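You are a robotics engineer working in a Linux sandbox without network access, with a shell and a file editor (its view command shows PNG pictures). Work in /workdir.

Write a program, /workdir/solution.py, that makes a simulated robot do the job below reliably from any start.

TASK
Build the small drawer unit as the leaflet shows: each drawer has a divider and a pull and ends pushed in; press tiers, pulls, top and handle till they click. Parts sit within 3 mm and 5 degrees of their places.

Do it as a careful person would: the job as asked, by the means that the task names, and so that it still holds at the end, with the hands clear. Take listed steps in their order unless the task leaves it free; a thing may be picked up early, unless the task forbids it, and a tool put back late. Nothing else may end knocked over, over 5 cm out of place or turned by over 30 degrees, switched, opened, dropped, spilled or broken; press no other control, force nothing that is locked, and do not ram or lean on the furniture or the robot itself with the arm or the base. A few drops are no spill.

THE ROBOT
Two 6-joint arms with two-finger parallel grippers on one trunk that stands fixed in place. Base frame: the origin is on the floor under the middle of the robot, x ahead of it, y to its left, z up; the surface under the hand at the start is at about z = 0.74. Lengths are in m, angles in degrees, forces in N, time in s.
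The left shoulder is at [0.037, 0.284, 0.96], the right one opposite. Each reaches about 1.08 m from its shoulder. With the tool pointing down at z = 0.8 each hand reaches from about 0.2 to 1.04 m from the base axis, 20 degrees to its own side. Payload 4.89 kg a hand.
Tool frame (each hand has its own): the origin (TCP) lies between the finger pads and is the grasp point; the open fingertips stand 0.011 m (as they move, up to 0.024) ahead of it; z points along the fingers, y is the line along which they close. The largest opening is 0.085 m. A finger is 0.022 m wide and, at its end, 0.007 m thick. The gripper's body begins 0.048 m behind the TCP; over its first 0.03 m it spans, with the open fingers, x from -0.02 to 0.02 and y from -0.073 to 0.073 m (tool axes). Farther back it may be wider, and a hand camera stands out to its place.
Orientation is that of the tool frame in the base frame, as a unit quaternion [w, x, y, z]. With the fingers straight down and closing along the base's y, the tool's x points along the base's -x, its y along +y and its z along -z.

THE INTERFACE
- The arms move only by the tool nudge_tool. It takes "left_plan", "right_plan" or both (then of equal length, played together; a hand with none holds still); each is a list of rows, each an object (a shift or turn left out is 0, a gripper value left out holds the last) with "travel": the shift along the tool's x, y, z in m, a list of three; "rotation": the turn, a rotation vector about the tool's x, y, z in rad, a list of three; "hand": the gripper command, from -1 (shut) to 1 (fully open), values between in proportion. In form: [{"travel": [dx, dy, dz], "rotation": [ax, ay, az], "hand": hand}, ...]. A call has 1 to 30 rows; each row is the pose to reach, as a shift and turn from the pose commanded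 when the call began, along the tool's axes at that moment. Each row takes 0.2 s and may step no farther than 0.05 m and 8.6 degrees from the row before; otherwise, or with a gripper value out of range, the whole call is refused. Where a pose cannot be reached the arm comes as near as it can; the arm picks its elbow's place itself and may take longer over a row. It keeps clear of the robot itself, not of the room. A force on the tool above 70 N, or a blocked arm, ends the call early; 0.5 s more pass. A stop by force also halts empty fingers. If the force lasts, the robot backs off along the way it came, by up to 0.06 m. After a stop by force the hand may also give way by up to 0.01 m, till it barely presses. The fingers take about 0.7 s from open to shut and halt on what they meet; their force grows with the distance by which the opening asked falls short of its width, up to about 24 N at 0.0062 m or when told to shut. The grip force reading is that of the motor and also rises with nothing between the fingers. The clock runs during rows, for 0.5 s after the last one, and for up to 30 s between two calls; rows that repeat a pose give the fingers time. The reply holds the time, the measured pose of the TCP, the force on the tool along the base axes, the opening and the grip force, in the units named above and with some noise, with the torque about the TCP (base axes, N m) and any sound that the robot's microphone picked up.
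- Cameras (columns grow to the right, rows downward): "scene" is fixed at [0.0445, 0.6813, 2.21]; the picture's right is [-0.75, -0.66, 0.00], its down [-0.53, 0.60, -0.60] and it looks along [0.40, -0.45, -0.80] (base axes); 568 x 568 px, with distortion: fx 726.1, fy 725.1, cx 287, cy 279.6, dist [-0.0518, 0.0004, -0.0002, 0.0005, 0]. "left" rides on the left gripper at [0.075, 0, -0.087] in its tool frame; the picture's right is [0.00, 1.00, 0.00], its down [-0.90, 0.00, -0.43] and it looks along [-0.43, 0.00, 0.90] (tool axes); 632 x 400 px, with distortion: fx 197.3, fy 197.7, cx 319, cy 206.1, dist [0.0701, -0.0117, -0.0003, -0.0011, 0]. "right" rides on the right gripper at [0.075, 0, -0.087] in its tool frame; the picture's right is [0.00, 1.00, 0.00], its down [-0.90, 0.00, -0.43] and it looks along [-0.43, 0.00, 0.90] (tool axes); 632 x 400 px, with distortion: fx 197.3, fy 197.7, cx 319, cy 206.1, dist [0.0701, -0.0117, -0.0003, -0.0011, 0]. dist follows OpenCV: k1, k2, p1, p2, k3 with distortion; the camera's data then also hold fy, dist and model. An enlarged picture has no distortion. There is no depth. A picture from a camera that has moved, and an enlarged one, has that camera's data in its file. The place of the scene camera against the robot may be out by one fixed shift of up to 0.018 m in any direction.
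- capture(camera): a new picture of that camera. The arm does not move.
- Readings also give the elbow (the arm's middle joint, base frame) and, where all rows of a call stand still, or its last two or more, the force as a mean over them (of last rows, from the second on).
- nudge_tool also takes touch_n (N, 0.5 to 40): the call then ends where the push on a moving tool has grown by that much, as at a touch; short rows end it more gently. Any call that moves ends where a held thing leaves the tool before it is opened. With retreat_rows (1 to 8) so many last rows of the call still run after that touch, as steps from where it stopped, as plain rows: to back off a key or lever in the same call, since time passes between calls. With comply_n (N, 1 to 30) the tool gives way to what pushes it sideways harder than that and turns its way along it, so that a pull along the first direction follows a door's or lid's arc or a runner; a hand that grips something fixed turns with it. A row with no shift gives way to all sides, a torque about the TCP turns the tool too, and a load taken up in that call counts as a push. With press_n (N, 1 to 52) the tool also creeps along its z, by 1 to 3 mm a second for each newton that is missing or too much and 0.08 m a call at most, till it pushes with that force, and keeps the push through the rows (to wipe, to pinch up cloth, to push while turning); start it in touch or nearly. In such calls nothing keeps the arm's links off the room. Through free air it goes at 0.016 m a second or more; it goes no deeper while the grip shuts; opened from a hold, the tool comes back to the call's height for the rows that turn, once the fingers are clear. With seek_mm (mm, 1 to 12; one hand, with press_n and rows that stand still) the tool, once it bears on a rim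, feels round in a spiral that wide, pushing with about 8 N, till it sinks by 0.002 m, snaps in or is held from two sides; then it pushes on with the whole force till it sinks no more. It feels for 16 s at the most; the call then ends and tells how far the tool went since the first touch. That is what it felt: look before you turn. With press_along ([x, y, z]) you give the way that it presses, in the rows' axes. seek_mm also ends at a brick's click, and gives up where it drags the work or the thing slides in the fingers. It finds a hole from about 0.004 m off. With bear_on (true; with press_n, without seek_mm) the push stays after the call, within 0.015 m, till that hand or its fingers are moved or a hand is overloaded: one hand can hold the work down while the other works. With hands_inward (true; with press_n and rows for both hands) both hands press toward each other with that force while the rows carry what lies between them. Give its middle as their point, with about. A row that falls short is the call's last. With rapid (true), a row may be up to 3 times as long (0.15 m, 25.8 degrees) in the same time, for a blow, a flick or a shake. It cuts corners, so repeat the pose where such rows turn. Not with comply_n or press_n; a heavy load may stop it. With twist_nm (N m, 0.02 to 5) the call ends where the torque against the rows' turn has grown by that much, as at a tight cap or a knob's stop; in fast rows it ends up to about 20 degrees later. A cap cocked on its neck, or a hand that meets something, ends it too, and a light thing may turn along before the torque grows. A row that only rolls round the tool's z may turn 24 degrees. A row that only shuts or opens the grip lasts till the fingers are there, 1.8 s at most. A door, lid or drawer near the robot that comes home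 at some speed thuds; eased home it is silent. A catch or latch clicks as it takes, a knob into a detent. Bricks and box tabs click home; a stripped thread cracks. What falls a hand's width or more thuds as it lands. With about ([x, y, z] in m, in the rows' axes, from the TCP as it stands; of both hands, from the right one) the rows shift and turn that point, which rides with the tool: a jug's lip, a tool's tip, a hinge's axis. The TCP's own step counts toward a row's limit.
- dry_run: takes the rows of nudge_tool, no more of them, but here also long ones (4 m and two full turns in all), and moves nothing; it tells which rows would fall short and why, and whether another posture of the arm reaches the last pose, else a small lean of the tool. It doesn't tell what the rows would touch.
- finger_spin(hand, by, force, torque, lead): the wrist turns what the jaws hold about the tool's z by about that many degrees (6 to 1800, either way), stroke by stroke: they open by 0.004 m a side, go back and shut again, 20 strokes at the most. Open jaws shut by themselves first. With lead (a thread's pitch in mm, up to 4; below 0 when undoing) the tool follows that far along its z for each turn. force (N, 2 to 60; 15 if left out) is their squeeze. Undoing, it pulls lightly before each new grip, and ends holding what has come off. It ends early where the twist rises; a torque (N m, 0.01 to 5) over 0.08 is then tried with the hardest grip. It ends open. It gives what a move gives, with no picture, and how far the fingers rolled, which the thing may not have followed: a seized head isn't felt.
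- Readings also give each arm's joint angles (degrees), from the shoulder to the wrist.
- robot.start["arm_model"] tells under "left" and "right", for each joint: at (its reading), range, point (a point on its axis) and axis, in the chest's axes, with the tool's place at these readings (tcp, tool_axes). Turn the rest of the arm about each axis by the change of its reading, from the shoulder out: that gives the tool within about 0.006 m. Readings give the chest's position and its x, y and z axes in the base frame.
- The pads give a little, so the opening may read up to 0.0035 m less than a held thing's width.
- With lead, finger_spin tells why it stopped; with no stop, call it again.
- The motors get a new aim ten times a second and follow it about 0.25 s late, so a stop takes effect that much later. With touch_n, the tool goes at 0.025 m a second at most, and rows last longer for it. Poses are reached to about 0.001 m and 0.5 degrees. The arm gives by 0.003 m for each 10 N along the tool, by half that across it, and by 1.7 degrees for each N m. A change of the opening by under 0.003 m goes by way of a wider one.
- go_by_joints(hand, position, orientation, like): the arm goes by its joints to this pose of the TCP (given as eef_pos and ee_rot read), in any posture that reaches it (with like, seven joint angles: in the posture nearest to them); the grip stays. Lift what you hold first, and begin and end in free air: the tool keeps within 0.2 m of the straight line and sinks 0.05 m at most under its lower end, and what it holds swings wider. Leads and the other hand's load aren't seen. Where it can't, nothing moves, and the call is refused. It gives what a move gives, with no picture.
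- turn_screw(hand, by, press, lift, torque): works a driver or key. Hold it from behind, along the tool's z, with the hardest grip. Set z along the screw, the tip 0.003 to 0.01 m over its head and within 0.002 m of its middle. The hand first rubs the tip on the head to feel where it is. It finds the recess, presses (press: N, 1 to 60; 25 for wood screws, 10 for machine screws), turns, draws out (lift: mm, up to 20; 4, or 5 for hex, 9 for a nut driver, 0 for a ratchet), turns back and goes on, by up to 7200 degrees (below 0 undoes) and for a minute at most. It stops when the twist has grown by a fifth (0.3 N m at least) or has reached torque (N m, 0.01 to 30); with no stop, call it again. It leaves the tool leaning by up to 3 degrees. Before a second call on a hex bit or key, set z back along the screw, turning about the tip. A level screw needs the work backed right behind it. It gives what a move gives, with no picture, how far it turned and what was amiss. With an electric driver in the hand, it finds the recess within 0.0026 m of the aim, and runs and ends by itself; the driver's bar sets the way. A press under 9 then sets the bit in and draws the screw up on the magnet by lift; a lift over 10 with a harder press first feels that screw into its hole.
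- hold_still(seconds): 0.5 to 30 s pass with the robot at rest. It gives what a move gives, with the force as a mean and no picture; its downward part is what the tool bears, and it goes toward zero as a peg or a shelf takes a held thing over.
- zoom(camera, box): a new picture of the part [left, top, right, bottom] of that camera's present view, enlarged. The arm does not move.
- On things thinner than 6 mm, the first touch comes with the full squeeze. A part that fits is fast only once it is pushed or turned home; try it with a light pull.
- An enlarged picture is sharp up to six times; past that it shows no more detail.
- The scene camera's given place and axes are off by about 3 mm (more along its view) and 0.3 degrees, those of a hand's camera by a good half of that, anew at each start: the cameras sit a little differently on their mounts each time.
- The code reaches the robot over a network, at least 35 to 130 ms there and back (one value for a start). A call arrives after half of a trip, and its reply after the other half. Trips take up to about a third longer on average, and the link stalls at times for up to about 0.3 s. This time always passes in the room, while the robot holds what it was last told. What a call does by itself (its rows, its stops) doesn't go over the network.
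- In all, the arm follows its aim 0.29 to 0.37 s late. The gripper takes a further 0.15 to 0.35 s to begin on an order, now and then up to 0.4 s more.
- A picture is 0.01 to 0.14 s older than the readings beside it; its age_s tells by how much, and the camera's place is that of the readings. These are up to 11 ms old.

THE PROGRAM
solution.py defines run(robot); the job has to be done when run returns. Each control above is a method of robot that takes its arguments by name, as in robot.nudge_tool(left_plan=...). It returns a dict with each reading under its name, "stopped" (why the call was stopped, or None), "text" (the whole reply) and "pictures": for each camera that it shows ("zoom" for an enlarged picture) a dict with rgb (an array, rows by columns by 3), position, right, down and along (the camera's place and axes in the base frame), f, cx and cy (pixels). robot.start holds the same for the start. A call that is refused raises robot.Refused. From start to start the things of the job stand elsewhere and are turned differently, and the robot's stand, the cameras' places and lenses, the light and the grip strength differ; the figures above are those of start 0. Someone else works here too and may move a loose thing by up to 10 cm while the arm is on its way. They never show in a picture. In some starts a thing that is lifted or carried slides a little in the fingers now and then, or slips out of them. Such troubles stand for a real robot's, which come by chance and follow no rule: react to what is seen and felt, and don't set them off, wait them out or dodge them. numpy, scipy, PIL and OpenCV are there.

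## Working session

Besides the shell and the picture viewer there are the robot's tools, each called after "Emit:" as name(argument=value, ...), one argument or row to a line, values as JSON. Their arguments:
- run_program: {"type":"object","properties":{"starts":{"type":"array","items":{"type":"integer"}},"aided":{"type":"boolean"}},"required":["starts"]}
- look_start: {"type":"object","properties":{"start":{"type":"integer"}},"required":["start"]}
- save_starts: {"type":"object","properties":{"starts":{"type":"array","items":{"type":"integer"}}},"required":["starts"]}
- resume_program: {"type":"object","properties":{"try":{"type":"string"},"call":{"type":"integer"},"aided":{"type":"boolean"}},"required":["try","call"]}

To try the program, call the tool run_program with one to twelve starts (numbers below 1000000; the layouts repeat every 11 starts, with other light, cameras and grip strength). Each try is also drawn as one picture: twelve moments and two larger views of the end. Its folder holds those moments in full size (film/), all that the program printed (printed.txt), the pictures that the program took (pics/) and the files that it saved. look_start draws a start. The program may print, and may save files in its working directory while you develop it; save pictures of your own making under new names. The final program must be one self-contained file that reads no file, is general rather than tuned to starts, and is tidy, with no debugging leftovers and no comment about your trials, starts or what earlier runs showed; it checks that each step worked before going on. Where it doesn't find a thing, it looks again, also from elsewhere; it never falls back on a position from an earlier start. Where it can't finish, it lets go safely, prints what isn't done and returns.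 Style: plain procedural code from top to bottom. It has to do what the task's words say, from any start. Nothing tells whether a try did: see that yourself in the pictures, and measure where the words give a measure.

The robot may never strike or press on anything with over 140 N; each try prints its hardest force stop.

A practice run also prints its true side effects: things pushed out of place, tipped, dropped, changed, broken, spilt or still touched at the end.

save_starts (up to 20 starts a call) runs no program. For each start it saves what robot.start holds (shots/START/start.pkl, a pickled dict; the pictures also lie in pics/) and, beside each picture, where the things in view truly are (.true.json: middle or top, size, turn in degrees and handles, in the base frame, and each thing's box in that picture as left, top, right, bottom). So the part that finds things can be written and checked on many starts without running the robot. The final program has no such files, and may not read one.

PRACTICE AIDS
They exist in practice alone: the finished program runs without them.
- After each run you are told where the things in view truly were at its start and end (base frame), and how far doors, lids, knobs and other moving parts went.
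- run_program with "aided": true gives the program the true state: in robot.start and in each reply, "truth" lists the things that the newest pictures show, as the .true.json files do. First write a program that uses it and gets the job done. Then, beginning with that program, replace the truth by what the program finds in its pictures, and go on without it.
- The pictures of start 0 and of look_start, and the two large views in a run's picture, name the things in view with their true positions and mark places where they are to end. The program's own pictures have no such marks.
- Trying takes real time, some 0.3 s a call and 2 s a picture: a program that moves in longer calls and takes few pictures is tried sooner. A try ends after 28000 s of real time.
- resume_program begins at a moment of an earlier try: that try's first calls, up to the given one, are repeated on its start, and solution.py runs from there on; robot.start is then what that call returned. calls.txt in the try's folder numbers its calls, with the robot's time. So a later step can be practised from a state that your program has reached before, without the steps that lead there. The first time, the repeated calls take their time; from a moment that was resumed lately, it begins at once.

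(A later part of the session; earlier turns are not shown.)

```bash
cd /workdir && cat dev/p1_base.py
```

```text
"""Builds the small drawer unit of the leaflet.

The parts are found by matching their edges in the hand cameras' pictures. The
grey tier is set where both arms reach it, and the other parts follow in the
leaflet's order. Poses are 4 x 4 matrices in the base frame; a part's own frame
lies at the middle of its underside, with its front toward -y.
"""
import functools
import itertools

import cv2
import numpy as np
from scipy import ndimage
from scipy.optimize import least_squares
from scipy.spatial.transform import Rotation

MM = 0.001
HANDS = ("left", "right")
SIDE = {"left": 1.0, "right": -1.0}
OTHER = {"left": "right", "right": "left"}
UP = np.array([0.0, 0.0, 1.0])
DOWN = np.diag([-1.0, 1.0, -1.0])
FULL_OPENING = 0.085
AREA = (0.54, 1.24, -0.66, 0.54)
LEAST_SPARE = 0.004
MAP_STEP = 0.005
MAP_HEIGHT = 0.27
SYMMETRIC = ("divider", "tray", "handle")
TWO_FACED = ("tier", "drawer", "rack")
STEADY = ("tier", "drawer", "tray", "pull")
CAMERA_AT = np.array([0.075, 0.0, -0.087])
CAMERA_AXES = np.array([[0, 1, 0], [-0.9026, 0, -0.4305], [-0.4305, 0, 0.9026]]).T

world = {}


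# ---------------------------------------------------------------- geometry

def turn(axis, degrees):
    return Rotation.from_rotvec(np.radians(degrees) * np.asarray(axis, float)).as_matrix()


def pose(position=(0, 0, 0), axes=np.eye(3)):
    result = np.eye(4)
    result[:3, :3] = axes
    result[:3, 3] = position
    return result


def upright(x, y, z, yaw):
    return pose((x, y, z), turn(UP, yaw))


def shifted(frame, shift):
    return pose(shift) @ frame


def inverse(frame):
    return pose(-frame[:3, :3].T @ frame[:3, 3], frame[:3, :3].T)


def carry(frame, points):
    return np.asarray(points) @ frame[:3, :3].T + frame[:3, 3]


def screw(step):
    """The pose that a shift and a rotation vector, six numbers in all, lead to."""
    return pose(step[:3], Rotation.from_rotvec(step[3:]).as_matrix())


def unscrew(frame):
    return np.r_[frame[:3, 3], Rotation.from_matrix(frame[:3, :3]).as_rotvec()]


def yaw_of(frame):
    return np.degrees(np.arctan2(frame[1, 0] - frame[0, 1], frame[0, 0] + frame[1, 1]))


def lean_of(tools):
    """How far one or many tools point away from straight down, in degrees."""
    return np.degrees(np.arccos(np.clip(-tools[..., 2, 2], -1, 1)))


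def spun(frame, centre, axis, degrees):
    return pose(centre, turn(axis, degrees)) @ pose(-np.asarray(centre)) @ frame


def wrapped(degrees):
    return (degrees + 180) % 360 - 180


def apart(first, second):
    """The distance and the angle in degrees between two poses."""
    step = unscrew(inverse(first) @ second)
    return np.linalg.norm(step[:3]), np.degrees(np.linalg.norm(step[3:]))


def between(first, second, share):
    return first @ screw(share * unscrew(inverse(first) @ second))


def box_distance(points, boxes):
    """The distance of each point from the nearest box, below zero inside one."""
    out = np.maximum(boxes[None, :, 0::2] - points[:, None], points[:, None] - boxes[None, :, 1::2])
    return (np.linalg.norm(np.maximum(out, 0), axis=2) + np.minimum(out.max(2), 0)).min(1)


def box_edges(box):
    edges = []
    for axis in range(3):
        for a in (0, 1):
            for b in (0, 1):
                end = np.zeros((2, 3))
                end[:, axis] = box[2 * axis:2 * axis + 2]
                end[:, (axis + 1) % 3] = box[2 * ((axis + 1) % 3) + a]
                end[:, (axis + 2) % 3] = box[2 * ((axis + 2) % 3) + b]
                edges.append(end)
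    return edges


def box_skin(boxes, step):
    """Points all over the faces of the boxes."""
    points = []
    for box in boxes:
        ticks = [np.linspace(low, high, int((high - low) / step) + 2) for low, high in box.reshape(3, 2)]
        grid = np.stack(np.meshgrid(*ticks, indexing="ij"), -1).reshape(-1, 3)
        points.append(grid[((grid == box[0::2]) | (grid == box[1::2])).any(1)])
    return np.vstack(points)


# ------------------------------------------------------ shapes of the parts

def mirrored(boxes, axis):
    twins = np.array(boxes, float)
    twins[:, [2 * axis, 2 * axis + 1]] = -twins[:, [2 * axis + 1, 2 * axis]]
    return [tuple(box) for box in boxes] + [tuple(box) for box in twins]


def arc(x, y, z, radius, start=0, end=360):
    angles = np.radians(np.arange(start, end + 1, 22.5))
    points = np.c_[x + radius * np.cos(angles), y + radius * np.sin(angles), z + 0 * angles]
    return list(zip(points[:-1], points[1:]))


def make_shape(boxes, cores=(), lines=(), rods=(), step=2.0, keep=None):
    """Edge samples of a part, from measures in mm.

    boxes show their creases, cores only hide things, lines are further edges,
    and rods (start, end, radius) are cylinders with an outline.
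    """
    solid = np.array(list(boxes) + list(cores), float)
    edges = [(edge, 0, True) for box in boxes for edge in box_edges(box)]
    edges += [(np.array(line, float), 0, False) for line in lines]
    edges += [(np.array([start, end], float), side * radius, False) for start, end, radius in rods for side in (-1, 1)]
    samples = []
    for (start, end), radius, crease in edges:
        length = np.linalg.norm(end - start)
        count = max(1, round(length / step))
        points = start + (end - start) * ((np.arange(count) + 0.5) / count)[:, None]
        along = (end - start) / length
        if crease:
            u, v = np.roll(along, 1), np.roll(along, 2)
            filled = sum(box_distance(points + 0.02 * (a * u + b * v), solid) < 0 for a in (-1, 1) for b in (-1, 1))
            points = points[filled % 2 == 1]
        samples += [np.r_[point, along, radius] for point in points if keep is None or keep(point)]
    samples = np.random.default_rng(0).permutation(np.unique(np.round(samples, 4), axis=0))
    low, high = solid[:, 0::2].min(0) * MM, solid[:, 1::2].max(0) * MM
    return {"points": samples[:, :3] * MM, "along": samples[:, 3:6], "radius": samples[:, 6] * MM,
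            "boxes": solid * MM, "skin": box_skin(solid * MM, 0.011), "low": low, "high": high,
            "middle": (low + high) / 2, "corners": box_skin(np.c_[low, high].reshape(1, 6), 1.0)}


def make_shapes():
    pegs = [(x, y) for x in (-52, 52) for y in (-59, 59)]
    tier = make_shape(
        [(-46, 46, -65, 62, 0, 3), (-46, 46, 62, 65, 0, 44)]
        + mirrored([(46, 49, -53, 53, 0, 44)] + mirrored([(46, 58, 53, 65, 0, 44)], 1), 0),
        cores=[(x - 2, x + 2, y - 2, y + 2, 44, 50) for x, y in pegs],
        rods=[((x, y, 44), (x, y, 48), 2.9) for x, y in pegs])
    drawer = make_shape(
        [(-45, 45, -63, 63, 0, 2.4), (-42.6, 42.6, 60.6, 63, 2.4, 36), (-42.6, 42.6, -63, -60.6, 2.4, 26)]
        + mirrored([(42.6, 45, -63, 63, 2.4, 36), (12.3, 42.6, -63, -60.6, 26, 36),
                    (38.6, 42.6, 7.9, 10.3, 2.4, 35), (38.6, 42.6, 13.9, 16.3, 2.4, 35)], 0),
        keep=lambda point: abs(point[2] - 2.4) > 0.1)
    pull = make_shape(
        [(-15.9, 15.9, 9.5, 12, 0, 18), (-11.9, 11.9, 6.1, 9.5, 8, 18), (-15.9, 15.9, 3.6, 6.1, 0, 18)],
        cores=[(-6.3, 6.3, -7, 3.6, 0, 17.7), (-4.4, 4.4, -10.6, -7, 0, 17.7)],
        lines=[line for z in (0, 17.8) for line in
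               [((-6.9, 3.6, z), (-6.5, -6.5, z)), ((6.9, 3.6, z), (6.5, -6.5, z)), ((-1, -12, z), (1, -12, z))]
               + arc(-1, -6.5, z, 5.5, 180, 270) + arc(1, -6.5, z, 5.5, 270, 360)],
        rods=[((x, -6.5, 0.5), (x, -6.5, 17), 5.5) for x in (-1, 1)], step=0.8)
    divider = make_shape([(-41.8, 41.8, -1.45, 1.45, 0, 30)], step=1.2)
    tray = make_shape(
        [(-46, 46, -62, 62, 0, 3)] + mirrored([(-46, 46, 62, 65, 0, 16)], 1)
        + mirrored([(46, 49, -53, 53, 0, 16)] + mirrored([(46, 58, 53, 65, 0, 16)], 1), 0),
        cores=mirrored([(24, 36, -2.4, 2.4, 3, 13), (27.6, 32.4, -6, 6, 3, 13), (25.5, 34.5, -4.5, 4.5, 3, 13)], 0),
        lines=[line for x in (-30, 30) for radius in (6.55, 2.85) for line in arc(x, 0, 13.2, radius)],
        rods=[((x, 0, 4), (x, 0, 13), 6.5) for x in (-30, 30)])
    posts = [(x, low, high, radius) for x in (-30, 30) for low, high, radius in ((9, 31.4, 5.5), (0, 9, 2.5))]
    bar = [np.array(corner) for corner in itertools.product((-34, 34), (-3.3, 3.3), (33.4, 38.7))]
    handle = make_shape(
        [], cores=[(-36, 36, -3.3, 3.3, 33.4, 38.7), (-34, 34, -5.3, 5.3, 33.4, 38.7), (-34, 34, -3.3, 3.3, 31.4, 40.7)]
        + [(x - a * radius, x + a * radius, -b * radius, b * radius, low, high + 2)
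           for x, low, high, radius in posts for a, b in ((0.88, 0.42), (0.42, 0.88))],
        lines=[line for x, low, _, radius in posts for line in arc(x, 0, low, radius)],
        rods=[((x, 0, low), (x, 0, high), radius) for x, low, high, radius in posts]
        + [(a, b, 2) for a, b in itertools.combinations(bar, 2) if (a != b).sum() == 1], step=1.2)
    rack = make_shape([(-40, 40, -20, 130, 0, 16)])
    return {"tier": tier, "drawer": drawer, "pull": pull, "divider": divider, "tray": tray, "handle": handle, "rack": rack}


SHAPES = make_shapes()


def widened(shape, border):
    return shape["corners"] + border * np.sign(shape["corners"] - shape["middle"])


def tip_ahead(opening):
    """How far the fingertips stand ahead of the TCP."""
    return 0.0243 + 0.057 * (np.cos(np.arcsin(opening / 0.114 - 0.096)) - 1)


def gripper_boxes(opening):
    half, tip = opening / 2 / MM, tip_ahead(opening) / MM
    fingers = [(-8, 8, half, half + 7, tip - 5, tip), (-11, 11, half, half + 7, tip - 38, tip - 5),
               (-8, 8, half + 7, half + 14, tip - 40, tip - 7), (-14, 14, half, half + 32, tip - 56, tip - 39),
               (-20, 20, half / 2, 48 + half * 0.6, -66, tip - 56)]
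    body = [(-20, 20, -64 - half / 4, 64 + half / 4, -100, -66), (-22, 22, -32, 32, -66, -48), (-40, 40, -42, 42, -150, -70),
            (-66, -40, -22, 22, -135, -85), (60, 104, -22, 22, -128, -84)]
    return np.array(mirrored(fingers, 1) + body, float) * MM


# ------------------------------------------------------ what rests on what

def new_part(name, kind, colour):
    """A part of the job.

    It is placed once it belongs to the unit, fast once it has clicked onto its
    base, and astray from when it has fallen till it is picked up again.
    """
    part = {"name": name, "kind": kind, "colour": colour, "shape": SHAPES[kind],
            "pose": None, "last": None, "base": None, "placed": False, "fast": False, "astray": False}
    world["parts"].append(part)
    return part


def named(name):
    return next(part for part in world["parts"] if part["name"] == name)


def mounted_on(base):
    return [part for part in world["parts"] if part["base"] is base]


def holder_of(part):
    return next((hand for hand in HANDS if world["held"][hand] is part), None)


def centre_of(part):
    return carry(part["pose"], part["shape"]["middle"])


def put(part, place):
    """Notes where a part is, or None if that isn't known; what rests on it goes along."""
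    part["pose"] = place
    for rider in mounted_on(part):
        put(rider, None if place is None else place @ rider["seat"])


def lose(part):
    part.update(last=part["pose"], base=None)
    put(part, None)


def mount(part, base, seat):
    part.update(base=base, seat=seat)
    put(part, None if base["pose"] is None else base["pose"] @ seat)


def with_riders(part, place, only_fast=False):
    """Copies of a part and of what rests on it, as they would stand with the part at that place."""
    return [dict(part, pose=place)] + [copy for rider in mounted_on(part) if rider["fast"] or not only_fast
                                       for copy in with_riders(rider, place @ rider["seat"], only_fast)]


def others_than(*parts):
    return [other for other in world["parts"] if other["pose"] is not None
            and all(other["name"] != part["name"] for part in parts if part is not None)]


# ---------------------------------------------------------------- the arms

def measure_arm(model, chest):
    """Link lengths of an arm, from the robot's own description."""
    point, axis = np.array(model["point"]), np.array(model["axis"])
    normal = axis[1]
    wrist = point[5] + axis[5] * ((point[6] - point[5]) @ axis[5])

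    def length(vector):
        return np.linalg.norm(vector - normal * (vector @ normal))

    return {"base": np.r_[point[0, :2], point[1, 2]] + chest, "aside": (wrist - point[0]) @ normal,
            "upper": length(point[3] - point[1]), "fore": length(point[4] - point[3]),
            "link": length(wrist - point[4]), "hand": np.linalg.norm(wrist - model["tcp"])}


def posture(hand, tool):
    """The reach left over at one or many tool poses, the wrist's roll in degrees, and the arm's joints."""
    arm = world["arms"][hand]
    wrist = tool[..., :3, 3] - arm["hand"] * tool[..., :3, 2]
    x, y = wrist[..., 0] - arm["base"][0], wrist[..., 1] - arm["base"][1]
    azimuth = np.arctan2(y, x) - np.arcsin(arm["aside"] / np.maximum(np.hypot(x, y), 0.2))
    normal = np.stack([-np.sin(azimuth), np.cos(azimuth), 0 * azimuth], -1)
    link = np.cross(tool[..., :3, 2], normal)
    link /= np.linalg.norm(link, axis=-1, keepdims=True)
    knuckle = wrist - arm["link"] * link
    span = knuckle - arm["aside"] * normal - arm["base"]
    stretch = np.linalg.norm(span, axis=-1, keepdims=True)
    roll = np.degrees(np.arctan2((link * tool[..., :3, 1]).sum(-1), -(link * tool[..., :3, 0]).sum(-1)))
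    forward = np.minimum(arm["upper"], (stretch ** 2 + arm["upper"] ** 2 - arm["fore"] ** 2) / (2 * stretch))
    elbow = arm["base"] + (span * forward + np.cross(span, normal) * np.sqrt(arm["upper"] ** 2 - forward ** 2)) / stretch
    joints = [elbow, arm["base"] + span, knuckle, wrist, wrist + 0.1 * tool[..., :3, 2]]
    return arm["upper"] + arm["fore"] - stretch[..., 0], roll, joints


def tool_at(hand):
    w, x, y, z = world["reply"][hand + "_ee_rot"]
    return pose(world["reply"][hand + "_eef_pos"], Rotation.from_quat([x, y, z, w]).as_matrix())


def opening_of(hand):
    return float(np.clip(world["reply"][hand + "_opening"], 0, FULL_OPENING))


def force_on(hand):
    reply = world["reply"]
    return np.array(reply.get(hand + "_mean force", reply[hand + "_force"]))


def listen(reply):
    sounds = reply["text"].partition("heard:")[2].partition("\n")[0]
    world["clicks"] += ("snap" in sounds or "click" in sounds) - ("pop" in sounds)


def note(reply):
    world["reply"] = reply
    for hand, part in world["held"].items():
        if part is not None:
            part["pose"] = tool_at(hand) @ part["grip"]
    listen(reply)


def play(paths, opening=None, **options):
    """Takes each hand through its list of poses, one a row. Returns why it stopped early, or None.

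    Rows count from the commanded pose, which is not reported: it is kept as the
    hand's aim and drawn toward the readings by as much as it is in doubt.
    """
    count = max(len(path) for path in paths.values())
    count += count > 1 and not options
    paths = {hand: list(path) + [path[-1]] * (count - len(path)) for hand, path in paths.items()}
    done = 0
    while done < count:
        size = 1
        while size < min(30, count - done) and all(
                apart(world["aim"][hand], path[done + size])[1] < 170 for hand, path in paths.items()):
            size += 1
        plans = {}
        for hand, path in paths.items():
            steps = [unscrew(inverse(world["aim"][hand]) @ tool) for tool in path[done:done + size]]
            plans[hand + "_plan"] = [{"travel": step[:3].tolist(), "rotation": step[3:].tolist()} for step in steps]
            if opening is not None:
                plans[hand + "_plan"][0]["hand"] = float(2 * opening / FULL_OPENING - 1)
        note(world["robot"].nudge_tool(**plans, **options))
        stopped = world["reply"]["stopped"]
        astray = [hand for hand, path in paths.items()
                  if not follow_aim(hand, [world["aim"][hand]] + path[done:done + size], stopped, options)]
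        if stopped or astray:
            return stopped or "the arm fell short"
        done += size
    return None


def follow_aim(hand, path, stopped, options):
    """Updates a hand's aim after a call. Returns whether the aim is still known."""
    tool = tool_at(hand)
    aim = path[-1]
    if stopped and "lies on the row's line" in stopped:
        dense = [between(a, b, share) for a, b in zip(path, path[1:]) for share in np.linspace(0, 1, 9)]
        aim = min(dense, key=lambda point: np.linalg.norm(point[:3, 3] - tool[:3, 3]))
        stopped = None
    distance, angle = apart(aim, tool)
    loaded = np.linalg.norm(force_on(hand)) > 2.5
    if stopped or distance > (0.03 if loaded else 0.007) or angle > 3:
        world["aim"][hand], world["doubt"][hand] = tool, (2 * MM) ** 2
        return False
    if apart(path[0], aim)[0] > MM and not loaded and not (options and world["reply"]["stopped"]):
        last_step = max(apart(a, b)[0] for a, b in zip(path[-3:], path[-3:][1:]))
        doubt = world["doubt"][hand] + (0.15 * MM + 0.002 * apart(path[0], aim)[0]) ** 2
        trust = doubt / (doubt + (0.55 * MM + 0.05 * last_step) ** 2)
        aim, world["doubt"][hand] = between(aim, tool, trust), (1 - trust) * doubt
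    world["aim"][hand] = aim
    return True


def straight(start, goal, step=0.04, degrees=7.5):
    distance, angle = apart(start, goal)
    count = int(max(np.ceil(distance / step), np.ceil(angle / degrees), 1))
    return [between(start, goal, (k + 1) / count) for k in range(count)]


def go(hand, goal, step=0.04, **options):
    return play({hand: straight(world["aim"][hand], goal, step)}, **options)


def set_fingers(hand, opening):
    return play({hand: [world["aim"][hand]]}, opening=opening)


def tool_axes(yaw, tilt=0.0):
    """Fingers down, turned by yaw and then tipped away from the camera's side by tilt."""
    return turn(UP, yaw) @ turn((0, -1, 0), tilt) @ DOWN


def viewing_pose(point, yaw, tilt, distance):
    axes = tool_axes(yaw, tilt)
    return pose(point - axes @ (CAMERA_AT + distance * CAMERA_AXES[:, 2]), axes)


def begin(robot):
    world.clear()
    start = robot.start
    world.update(robot=robot, reply=start, clicks=0, table=0.74, parts=[], held=dict.fromkeys(HANDS),
                 tint={}, room=np.ones((1, 1, 1)), calibrated=False, setbacks=0, rng=np.random.default_rng(0))
    world["arms"] = {hand: measure_arm(start["arm_model"][hand], np.array(start["chest position"])) for hand in HANDS}
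    world["aim"] = {hand: tool_at(hand) for hand in HANDS}
    world["doubt"] = dict.fromkeys(HANDS, (0.4 * MM) ** 2)
    world["mount"] = {hand: np.zeros(6) for hand in HANDS}
    world["lens"] = {hand: start["pictures"][hand] for hand in HANDS}
```

```bash
cd /workdir && cat dev/p2_see.py
```

```text
# ---------------------------------------------------------------- pictures

# Logarithms of red over green and of blue over green, less those of the table.
TINTS = {"table": (0.0, 0.0), "plain": (0.13, -0.1), "purple": (0.3, 0.5), "yellow": (0.34, -1.15),
         "teal": (-0.7, -0.14), "wood": (0.45, -0.6), "leaf": (-0.25, -0.9)}


def snap(hand, box):
    """An enlarged picture, with the state of the robot when it was taken."""
    reply = world["robot"].zoom(camera=hand, box=[int(round(side)) for side in box])
    listen(reply)
    return dict(reply["pictures"]["zoom"], hand=hand, tools={each: tool_at(each) for each in HANDS})


def camera_of(picture):
    return picture["tools"][picture["hand"]] @ pose(CAMERA_AT, CAMERA_AXES) @ screw(world["mount"][picture["hand"]])


def pixels(picture, points):
    seen = carry(inverse(camera_of(picture)), points)
    return seen[..., :2] / np.maximum(seen[..., 2:], MM) * picture["f"] + (picture["cx"], picture["cy"])


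def in_frame(picture, spots):
    return ((spots > 2) & (spots < np.array(picture["rgb"].shape[1::-1]) - 3)).all(-1)


def sample(image, spots):
    spots = np.clip(spots, -9, 9999).astype(np.float32)
    return cv2.remap(image, spots[..., 0], spots[..., 1], cv2.INTER_LINEAR, borderMode=cv2.BORDER_REPLICATE)


def shades(picture):
    if "shades" not in picture:
        picture["shades"] = np.log(cv2.GaussianBlur(picture["rgb"].astype(np.float32), (0, 0), 0.7) + 12)
    return picture["shades"]


def tints(picture):
    """Two colour ratios and the brightness of each pixel."""
    red, green, blue = cv2.split(np.log(cv2.GaussianBlur(picture["rgb"].astype(np.float32), (0, 0), 1.3) + 4))
    return np.dstack([red - green, blue - green, (red + green + blue) / 3])


def learn_table_tint(pictures):
    ground = table_grid(0.01, 0)[8:45, 15:95]
    for hand in HANDS:
        values = np.vstack([sample(tints(picture), pixels(picture, ground))[in_frame(picture, pixels(picture, ground))]
                            for picture in pictures if picture["hand"] == hand])
        counts, reds, blues = np.histogram2d(values[:, 0], values[:, 1], np.arange(-0.5, 0.5, 0.01))
        red, blue = np.unravel_index(ndimage.gaussian_filter(counts, 2).argmax(), counts.shape)
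        world["tint"][hand] = np.median(values[np.hypot(values[:, 0] - reds[red], values[:, 1] - blues[blue]) < 0.04], 0)


def colour_mask(picture, colour):
    if "masks" not in picture:
        values = tints(picture) - world["tint"][picture["hand"]].astype(np.float32)
        nearest = np.argmin([np.hypot(values[..., 0] - a, values[..., 1] - b) for a, b in TINTS.values()], axis=0)
        masks = {name: nearest == index for index, name in enumerate(TINTS)}
        black = masks["table"] & (values[..., 2] < -1.15)
        masks["table"] &= ~black
        light = values[..., 2] - cv2.blur(values[..., 2] * masks["table"], (99, 99)) / (
            cv2.blur(masks["table"].astype(np.float32), (99, 99)) + 0.02)
        masks["grey"] = black | masks["plain"] & (light < 0.15)
        masks["white"] = masks["plain"] & (light > -0.4)
        masks["yellow"] |= masks["wood"]
        masks["wood"] |= masks["grey"]
        picture["masks"] = masks
    return picture["masks"][colour].astype(np.float32)


def table_grid(step, height):
    x, y = np.meshgrid(np.arange(AREA[0], AREA[1], step), np.arange(AREA[2], AREA[3], step), indexing="ij")
    return np.dstack([x, y, np.full_like(x, world["table"] + height)])


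# ------------------------------------------------------------ fitting edges

def behind(points, eye, frame, boxes, grow):
    """Which points the boxes hide from the eye."""
    local = carry(inverse(frame), points).astype(np.float32)
    ray = carry(inverse(frame), eye).astype(np.float32) - local
    ray = 1 / np.where(np.abs(ray) < 1e-9, 1e-9, ray)
    first, last = np.zeros((len(boxes), len(points)), np.float32), np.ones((len(boxes), len(points)), np.float32)
    for axis in range(3):
        low = (boxes[:, 2 * axis, None] - grow - local[:, axis]) * ray[:, axis]
        high = (boxes[:, 2 * axis + 1, None] + grow - local[:, axis]) * ray[:, axis]
        first, last = np.maximum(first, np.minimum(low, high)), np.minimum(last, np.maximum(low, high))
    return (first < last).any(0)


def covers_in(picture, parts):
    """All that may hide the parts in a picture: its frame, its boxes, how much to grow them, and its colour."""
    return ([(picture["tools"][holder_of(other)] @ other["grip"] if holder_of(other) else other["pose"],
              other["shape"]["boxes"], -0.06 * MM, other["colour"]) for other in others_than(*parts)]
            + [(picture["tools"][hand], gripper_boxes(opening_of(hand))[:-1], 0.7 * MM, "grey") for hand in HANDS])


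def in_view(points, picture, parts, move):
    """Which points of the parts, moved so, a picture should show."""
    eye = camera_of(picture)[:3, 3]
    clear = in_frame(picture, pixels(picture, points))
    own = [(move @ part["pose"], part["shape"]["boxes"], -0.06 * MM, part["colour"]) for part in parts]
    for frame, boxes, grow, _ in own + covers_in(picture, parts):
        if not clear.any():
            break
        ray = eye - points[clear]
        share = np.clip(((frame[:3, 3] - points[clear]) * ray).sum(1) / (ray * ray).sum(1), 0, 1)
        if np.linalg.norm(points[clear] + share[:, None] * ray - frame[:3, 3], axis=1).min() < 0.16:
            clear[clear] = ~behind(points[clear], eye, frame, boxes, grow)
    return clear


def edge_samples(parts, move, picture, stride):
    """Edge points that a picture should show, their pixels, and the direction across the edge there."""
    eye = camera_of(picture)[:3, 3]
    points = np.vstack([carry(move @ part["pose"], part["shape"]["points"][::stride]) for part in parts])
    along = np.vstack([part["shape"]["along"][::stride] @ (move @ part["pose"])[:3, :3].T for part in parts])
    aside = np.cross(along, points - eye)
    width = np.linalg.norm(aside, axis=1) + 1e-9
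    points += aside * (np.concatenate([part["shape"]["radius"][::stride] for part in parts]) / width)[:, None]
    keep = (width > 0.3 * np.linalg.norm(points - eye, axis=1)) & in_view(points, picture, parts, move)
    points, spots = points[keep], pixels(picture, points[keep])
    tangent = pixels(picture, points + MM * along[keep]) - spots
    return points, spots, tangent[:, ::-1] * (1, -1) / (np.linalg.norm(tangent, axis=1, keepdims=True) + 1e-9)


def edge_peaks(picture, spots, across, reach):
    """The strength, 0 to 1, and the exact place of the edges met on a line through each spot."""
    steps = np.arange(-reach - 2, reach + 3)
    line = spots[:, None] + steps[None, :, None] * across[:, None]
    values = sum(sample(shades(picture), line + side * (across[:, None, ::-1] * (1, -1))) for side in (-1.5, 0, 1.5))
    slope = np.linalg.norm(values[:, 2:] - values[:, :-2], axis=2) / 3
    before, here, after = slope[:, :-2], slope[:, 1:-1], slope[:, 2:]
    strength = ((here > before) & (here >= after)) * here ** 3 / (here ** 3 + 0.075 ** 3)
    return strength, steps[2:-2] + np.clip(0.5 * (before - after) / (before - 2 * here + after - 1e-9), -0.5, 0.5)


def search_weights(slopes, strength, weights, spread):
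    """Draws samples, ever closer together, for the move that lays most edge points on edges."""
    reach = strength.shape[1] // 2
    mean, root = np.zeros(len(weights)), spread * np.eye(len(weights))
    for _ in range(6):
        blur = max(0.8, 0.22 * np.sqrt(((slopes @ root) ** 2).sum(1).mean()))
        smooth = np.minimum(ndimage.gaussian_filter1d(strength, blur, axis=1) * 2.5 * blur, 1)
        smooth[:, [0, -1]] = smooth.mean(1, keepdims=True)
        tries = mean + world["rng"].standard_normal((300, len(weights))) @ root.T
        columns = np.clip(tries @ slopes.T + reach + 0.5, 0, 2 * reach).astype(int)
        score = smooth[np.arange(len(slopes)), columns].mean(1) - 0.003 * ((weights + tries) ** 2).sum(1)
        best = tries[np.argsort(-score)[:24]]
        mean = best[:12].mean(0)
        root = np.linalg.cholesky(np.atleast_2d(np.cov(best.T)) + 0.08 * root @ root.T)
    return weights + mean


def settle_weights(slopes, strength, places, weights):
    """Least squares on the nearest edges. Returns the weights, and each point's edge and agreement."""
    step, rows = np.zeros(len(weights)), np.arange(len(slopes))
    for width in (2.0, 1.5, 1.2, 1.0, 0.8, 0.8):
        pull = strength * np.exp(-0.5 * ((places - (slopes @ step)[:, None]) / width) ** 2)
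        nearest = pull.argmax(1)
        trust = 0.25 * pull[rows, nearest, None] * slopes
        step = np.linalg.solve(trust.T @ slopes + np.eye(len(weights)), trust.T @ places[rows, nearest] - weights)
    return weights + step, places[rows, nearest], pull[rows, nearest]


def colour_share(parts, move, pictures):
    found = []
    for picture in pictures:
        for part in parts:
            points = carry(move @ part["pose"], part["shape"]["skin"])
            points = points[in_view(points, picture, parts, move)]
            if len(points):
                mask = cv2.dilate(colour_mask(picture, part["colour"]), np.ones((3, 3), np.uint8))
                found += list(sample(mask, pixels(picture, points)[None])[0])
    return float(np.mean(found)) if found else 0.0


def fit(parts, pictures, frame, spread, rough=False):
    """Moves the parts as one, by about spread (mm and degrees along frame's axes), onto their edges.

    Each picture may slide a little as well, since no camera's place is known exactly.
    Returns the move, the share of edge points that were met, the share of the
    right colour, and the pairs of points and pixels for each picture.
    """
    modes = np.diag(np.r_[np.array(spread[:3]) * MM, np.radians(spread[3:])])[:, np.flatnonzero(spread)]
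    weights, slides = np.zeros(modes.shape[1]), np.zeros((len(pictures), 2))
    plays = [picture["f"] * (0.25 * MM / apart(camera_of(picture), frame)[0] + 0.0012) for picture in pictures]

    def move_by(values):
        return frame @ screw(modes @ values) @ inverse(frame)

    for search, stride in ((1.0, 5), (0, 3)) if rough else ((1.0, 3), (0.2, 2), (0, 1), (0, 1)):
        move = move_by(weights)
        nudges = [move_by(weights + 0.01 * unit) @ inverse(move) for unit in np.eye(len(weights))]
        seen, slopes = [], []
        for index, picture in enumerate(pictures):
            points, spots, across = edge_samples(parts, move, picture, stride)
            if len(points) > 3:
                seen.append((picture, points, spots + plays[index] * slides[index], across))
                slopes.append(np.c_[np.array([100 * ((pixels(picture, carry(nudge, points)) - spots) * across).sum(1) for nudge in nudges]).T,
                                    np.kron(np.eye(len(pictures))[index], plays[index] * across)])
        if sum(len(each[1]) for each in seen) * stride < 40:
            return {"move": np.eye(4), "edges": 0.0, "colour": 0.0, "quality": 0.0, "pairs": []}
        slopes = np.vstack(slopes)
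        reach = int(min(90, 5 + 2.6 * search * np.sqrt((slopes ** 2).sum(1).mean())))
        peaks = [edge_peaks(picture, spots, across, reach) for picture, _, spots, across in seen]
        strength, places = (np.vstack(each) for each in zip(*peaks))
        if search:
            weights = search_weights(slopes[:, :len(weights)], strength, weights, search)
        else:
            values, found, agreement = settle_weights(slopes, strength, places, np.r_[weights, slides.ravel()])
            weights, slides = values[:len(weights)], values[len(weights):].reshape(-1, 2)
    ends = np.cumsum([len(each[1]) for each in seen])[:-1]
    pairs = [(picture, carry(inverse(move), points)[met], (spots + offsets[:, None] * across)[met], across[met])
             for (picture, points, spots, across), offsets, met
             in zip(seen, np.split(found, ends), np.split(agreement > 0.35, ends))]
    move = move_by(weights)
    edges, colour = float(agreement.mean()), colour_share(parts, move, pictures)
    return {"move": move, "edges": edges, "colour": colour, "quality": edges * colour ** 2, "pairs": pairs}


def fit_standing(parts, pictures, shift, swing, rough=False):
    """A fit of parts that can only have slid and turned on what they stand on. The cameras may misjudge the height."""
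    frame = upright(*centre_of(parts[0]), yaw_of(parts[0]["pose"]))
    result = fit(parts, pictures, frame, (*np.broadcast_to(shift, 2), 0 if rough else 0.4, 0, 0, swing), rough)
    result["move"][2, 3] = 0
    return result


def is_sound(result, least=0.42):
    return result["edges"] > least and result["colour"] > 0.35


def follow(part, pictures):
    """Follows a standing part, and first its base, to where the pictures show it. Returns whether they do."""
    while part["fast"]:
        part = part["base"]
    if part["base"] is not None:
        follow(part["base"], pictures)
    running = part["kind"] == "drawer" and part["placed"]
    near, far = (((0.4, 1.5), 0.2), ((0.4, 8), 0.2)) if running else ((1.5, 1.2), (7, 6))
    group = with_riders(part, part["base"]["pose"] @ pose(part["seat"][:3, 3] * (0, 1, 1)) if running else part["pose"], True)
    result = fit_standing(group, pictures, *near)
    if result["edges"] < 0.52:
        wider = fit_standing(group, pictures, *far)
        result = wider if wider["edges"] > result["edges"] + 0.04 else result
    if not is_sound(result, 0.3 if running else 0.42):
        return False
    put(part, result["move"] @ group[0]["pose"])
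    if part["base"] is not None:
        part["seat"] = inverse(part["base"]["pose"]) @ part["pose"]
    return True


# ------------------------------------------------------------ finding parts

def colour_map(pictures, colour, height, step):
    """How surely each place on a level above the table shows a colour."""
    ground = table_grid(step, height)
    total, count = 0, 0
    for picture in pictures:
        spots = pixels(picture, ground)
        inside = in_frame(picture, spots)
        total, count = total + inside * sample(colour_mask(picture, colour), spots), count + inside
    return (total / np.maximum(count, 1)).astype(np.float32) ** 2


def map_value(field, points, *levels):
    """What a map of the table, one cell each MAP_STEP, holds under the points."""
    cells = np.round((points[..., :2] - (AREA[0], AREA[2])) / MAP_STEP).astype(int)
    return field[(np.clip(cells[..., 0], 0, field.shape[0] - 1), np.clip(cells[..., 1], 0, field.shape[1] - 1), *levels)]


def table_margin(points):
    return map_value(world["margin"], points)


def outline_table(pictures):
    """Maps how far each place lies inside the table's edges."""
    bare = (colour_map(pictures, "table", 0, MAP_STEP) > 0.2).astype(np.uint8)
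    top = np.zeros_like(bare)
    cv2.fillConvexPoly(top, cv2.convexHull(cv2.findNonZero(cv2.morphologyEx(bare, cv2.MORPH_OPEN, np.ones((5, 5))))), 1)
    world["margin"] = MAP_STEP * (ndimage.distance_transform_edt(top) - ndimage.distance_transform_edt(1 - top))


def map_obstacles(pictures):
    """Maps the room left around all that is neither table nor part, level by level."""
    masks = []
    for picture in pictures:
        mask = colour_mask(picture, "table")
        for part in others_than(*world["held"].values()):
            corners = carry(part["pose"], widened(part["shape"], 0.004))
            cv2.fillConvexPoly(mask, cv2.convexHull(np.round(pixels(picture, corners)).astype(np.int32)), 1.0)
        masks.append(cv2.erode(cv2.morphologyEx(cv2.medianBlur(mask, 5), cv2.MORPH_OPEN, np.ones((9, 9))), np.ones((3, 3))))
    filled, levels = world["margin"] > 0.012, []
    for height in np.arange(0, MAP_HEIGHT, MAP_STEP):
        ground = table_grid(MAP_STEP, height)
        for picture, mask in zip(pictures, masks):
            spots = pixels(picture, ground)
            filled = filled & ~(in_frame(picture, spots) & (sample(mask, spots) > 0.5))
        filled = ndimage.binary_opening(filled, np.ones((2, 2)))
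        levels.append(filled)
    world["room"] = MAP_STEP * ndimage.distance_transform_edt(~np.dstack(levels)).astype(np.float32)


def proposals(part, pictures, level, near, count):
    """Upright poses on a level, within a circle, at which the part's widest section covers its colour best."""
    step = 0.002 if part["kind"] in ("pull", "divider", "handle") else 0.004
    rest = pose(level * UP - part["shape"]["middle"] * (1, 1, 0))
    ticks = np.arange(-0.1, 0.1001, step) if step > 0.003 else np.arange(-0.056, 0.0561, step)
    plane = np.stack(np.meshgrid(ticks, ticks, [0.0], indexing="ij"), -1).reshape(-1, 3)
    heights = carry(rest, part["shape"]["boxes"].reshape(-1, 3, 2).mean(2))[:, 2]
    sections = [box_distance(carry(inverse(rest), plane + z * UP), part["shape"]["boxes"]) < step / 2 for z in heights]
    widest = int(np.argmax(np.sum(sections, axis=1)))
    section = sections[widest].reshape(len(ticks), -1).astype(np.float32)
    ring = cv2.dilate(section, np.ones((7, 7), np.uint8)) - cv2.dilate(section, np.ones((3, 3), np.uint8))
    kernel = section / section.sum() - 0.5 * ring / ring.sum()
    colours = colour_map(pictures, part["colour"], heights[widest] - world["table"], step)
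    ground = table_grid(step, 0)
    allowed = np.linalg.norm(ground[..., :2] - near[0][:2], axis=2) < near[1]
    colours *= table_margin(ground) > -0.01
    allowed &= table_margin(ground) > 0
    for other in others_than(part):
        if other["kind"] != "rack" and not holder_of(other):
            corners = (carry(other["pose"], other["shape"]["corners"])[:, 1::-1] - ground[0, 0, 1::-1]) / step
            cv2.fillConvexPoly(colours, cv2.convexHull(np.round(corners).astype(np.int32)), 0.0)
    yaws = np.arange(0, 180 if part["kind"] in SYMMETRIC else 360, 10)
    pivot = (len(ticks) // 2,) * 2
    scores = np.array([allowed * cv2.filter2D(colours, -1, cv2.warpAffine(
        kernel, cv2.getRotationMatrix2D(pivot, float(yaw), 1), kernel.shape), borderType=cv2.BORDER_CONSTANT) for yaw in yaws])
    found = []
    while len(found) < count and scores.max() > 0.3:
        k, i, j = np.unravel_index(scores.argmax(), scores.shape)
        found.append(upright(*ground[i, j, :2], 0, yaws[k]) @ rest)
        scores[np.arange(k - 3, k + 4) % len(yaws), max(0, i - 8):i + 9, max(0, j - 8):j + 9] = 0
    return found


def best_pose(part, pictures, poses):
    """Of the given poses, each fitted, the one that suits the pictures best, and its quality."""
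    def fitted(place, shift, swing, rough):
        result = fit_standing(with_riders(part, place), pictures, shift, swing, rough)
        return result["move"] @ place, result["quality"]

    if not poses:
        return None, 0.0
    swing = 15 if part["kind"] == "pull" else 6
    ranked = sorted((fitted(place, 5, swing, True) for place in poses), key=lambda each: -each[1])
    best = max((fitted(place, 2, 3, False) for place, _ in ranked[:3]), key=lambda each: each[1])
    if part["kind"] not in TWO_FACED or part["placed"]:
        return best
    centre = carry(best[0], part["shape"]["middle"])
    return max((fitted(spun(best[0], centre, UP, yaw), 1.5, 1.5, False) for yaw in (0, 180)), key=lambda each: each[1])


def look(hand, parts, border=0.012):
    """An enlarged picture of the parts, where they are thought to be."""
    lens, tool = world["lens"][hand], tool_at(hand)
    corners = np.vstack([carry(part["pose"], widened(part["shape"], border)) for part in parts])
    seen = carry(inverse(tool @ pose(CAMERA_AT, CAMERA_AXES)), corners)
    spots = seen[:, :2] / np.maximum(seen[:, 2:], 0.02) * lens["f"] + (lens["cx"], lens["cy"])
    whole = np.array(lens["rgb"].shape[1::-1])
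    low, high = np.clip(spots.min(0), 0, whole), np.clip(spots.max(0), 0, whole)
    size = whole * np.clip(((high - low) / whole).max(), 0.2, 1)
    corner = np.clip((low + high - size) / 2, 0, whole - size)
    return snap(hand, np.r_[corner, corner + size])


def calibrate(pictures, shift):
    """Finds how the cameras really sit on the hands, and the table's height, from parts seen from many sides."""
    parts = [part for part in world["parts"] if part["kind"] in ("tier", "drawer", "tray") and part["pose"] is not None]
    units = np.r_[[2 * MM] * 3, [np.radians(0.2)] * 3]

    def moves(values):
        world["mount"] = {hand: units * values[6 * k:6 * k + 6] for k, hand in enumerate(HANDS)}
        return [pose(centre_of(part) + MM * np.r_[x, y, values[12]], turn(UP, yaw)) @ pose(-centre_of(part))
                for part, (x, y, yaw) in zip(parts, values[13:].reshape(-1, 3))]

    def misfit(values, pairs):
        tried = moves(values)
        return np.concatenate([values[:12], 0.1 * values[12:]] + [
            ((pixels(picture, carry(tried[index], points[::3])) - spots[::3]) * across[::3]).sum(1)
            for index, (picture, points, spots, across) in pairs])

    pairs = []
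    for index, part in enumerate(parts):
        for picture in pictures:
            result = fit_standing([part], [picture], shift, shift / 3)
            if result["edges"] > 0.4 and len(result["pairs"][0][1]) > 150:
                pairs.append((index, result["pairs"][0]))
    guess = np.r_[world["mount"]["left"] / units, world["mount"]["right"] / units, np.zeros(1 + 3 * len(parts))]
    values = least_squares(misfit, guess, loss="soft_l1", f_scale=0.4, max_nfev=12, args=(pairs,)).x
    for part, move in zip(parts, moves(values)):
        part["pose"] = move @ part["pose"]
    for part in others_than(*parts):
        part["pose"] = shifted(part["pose"], values[12] * MM * UP)
    world["table"] += values[12] * MM
```

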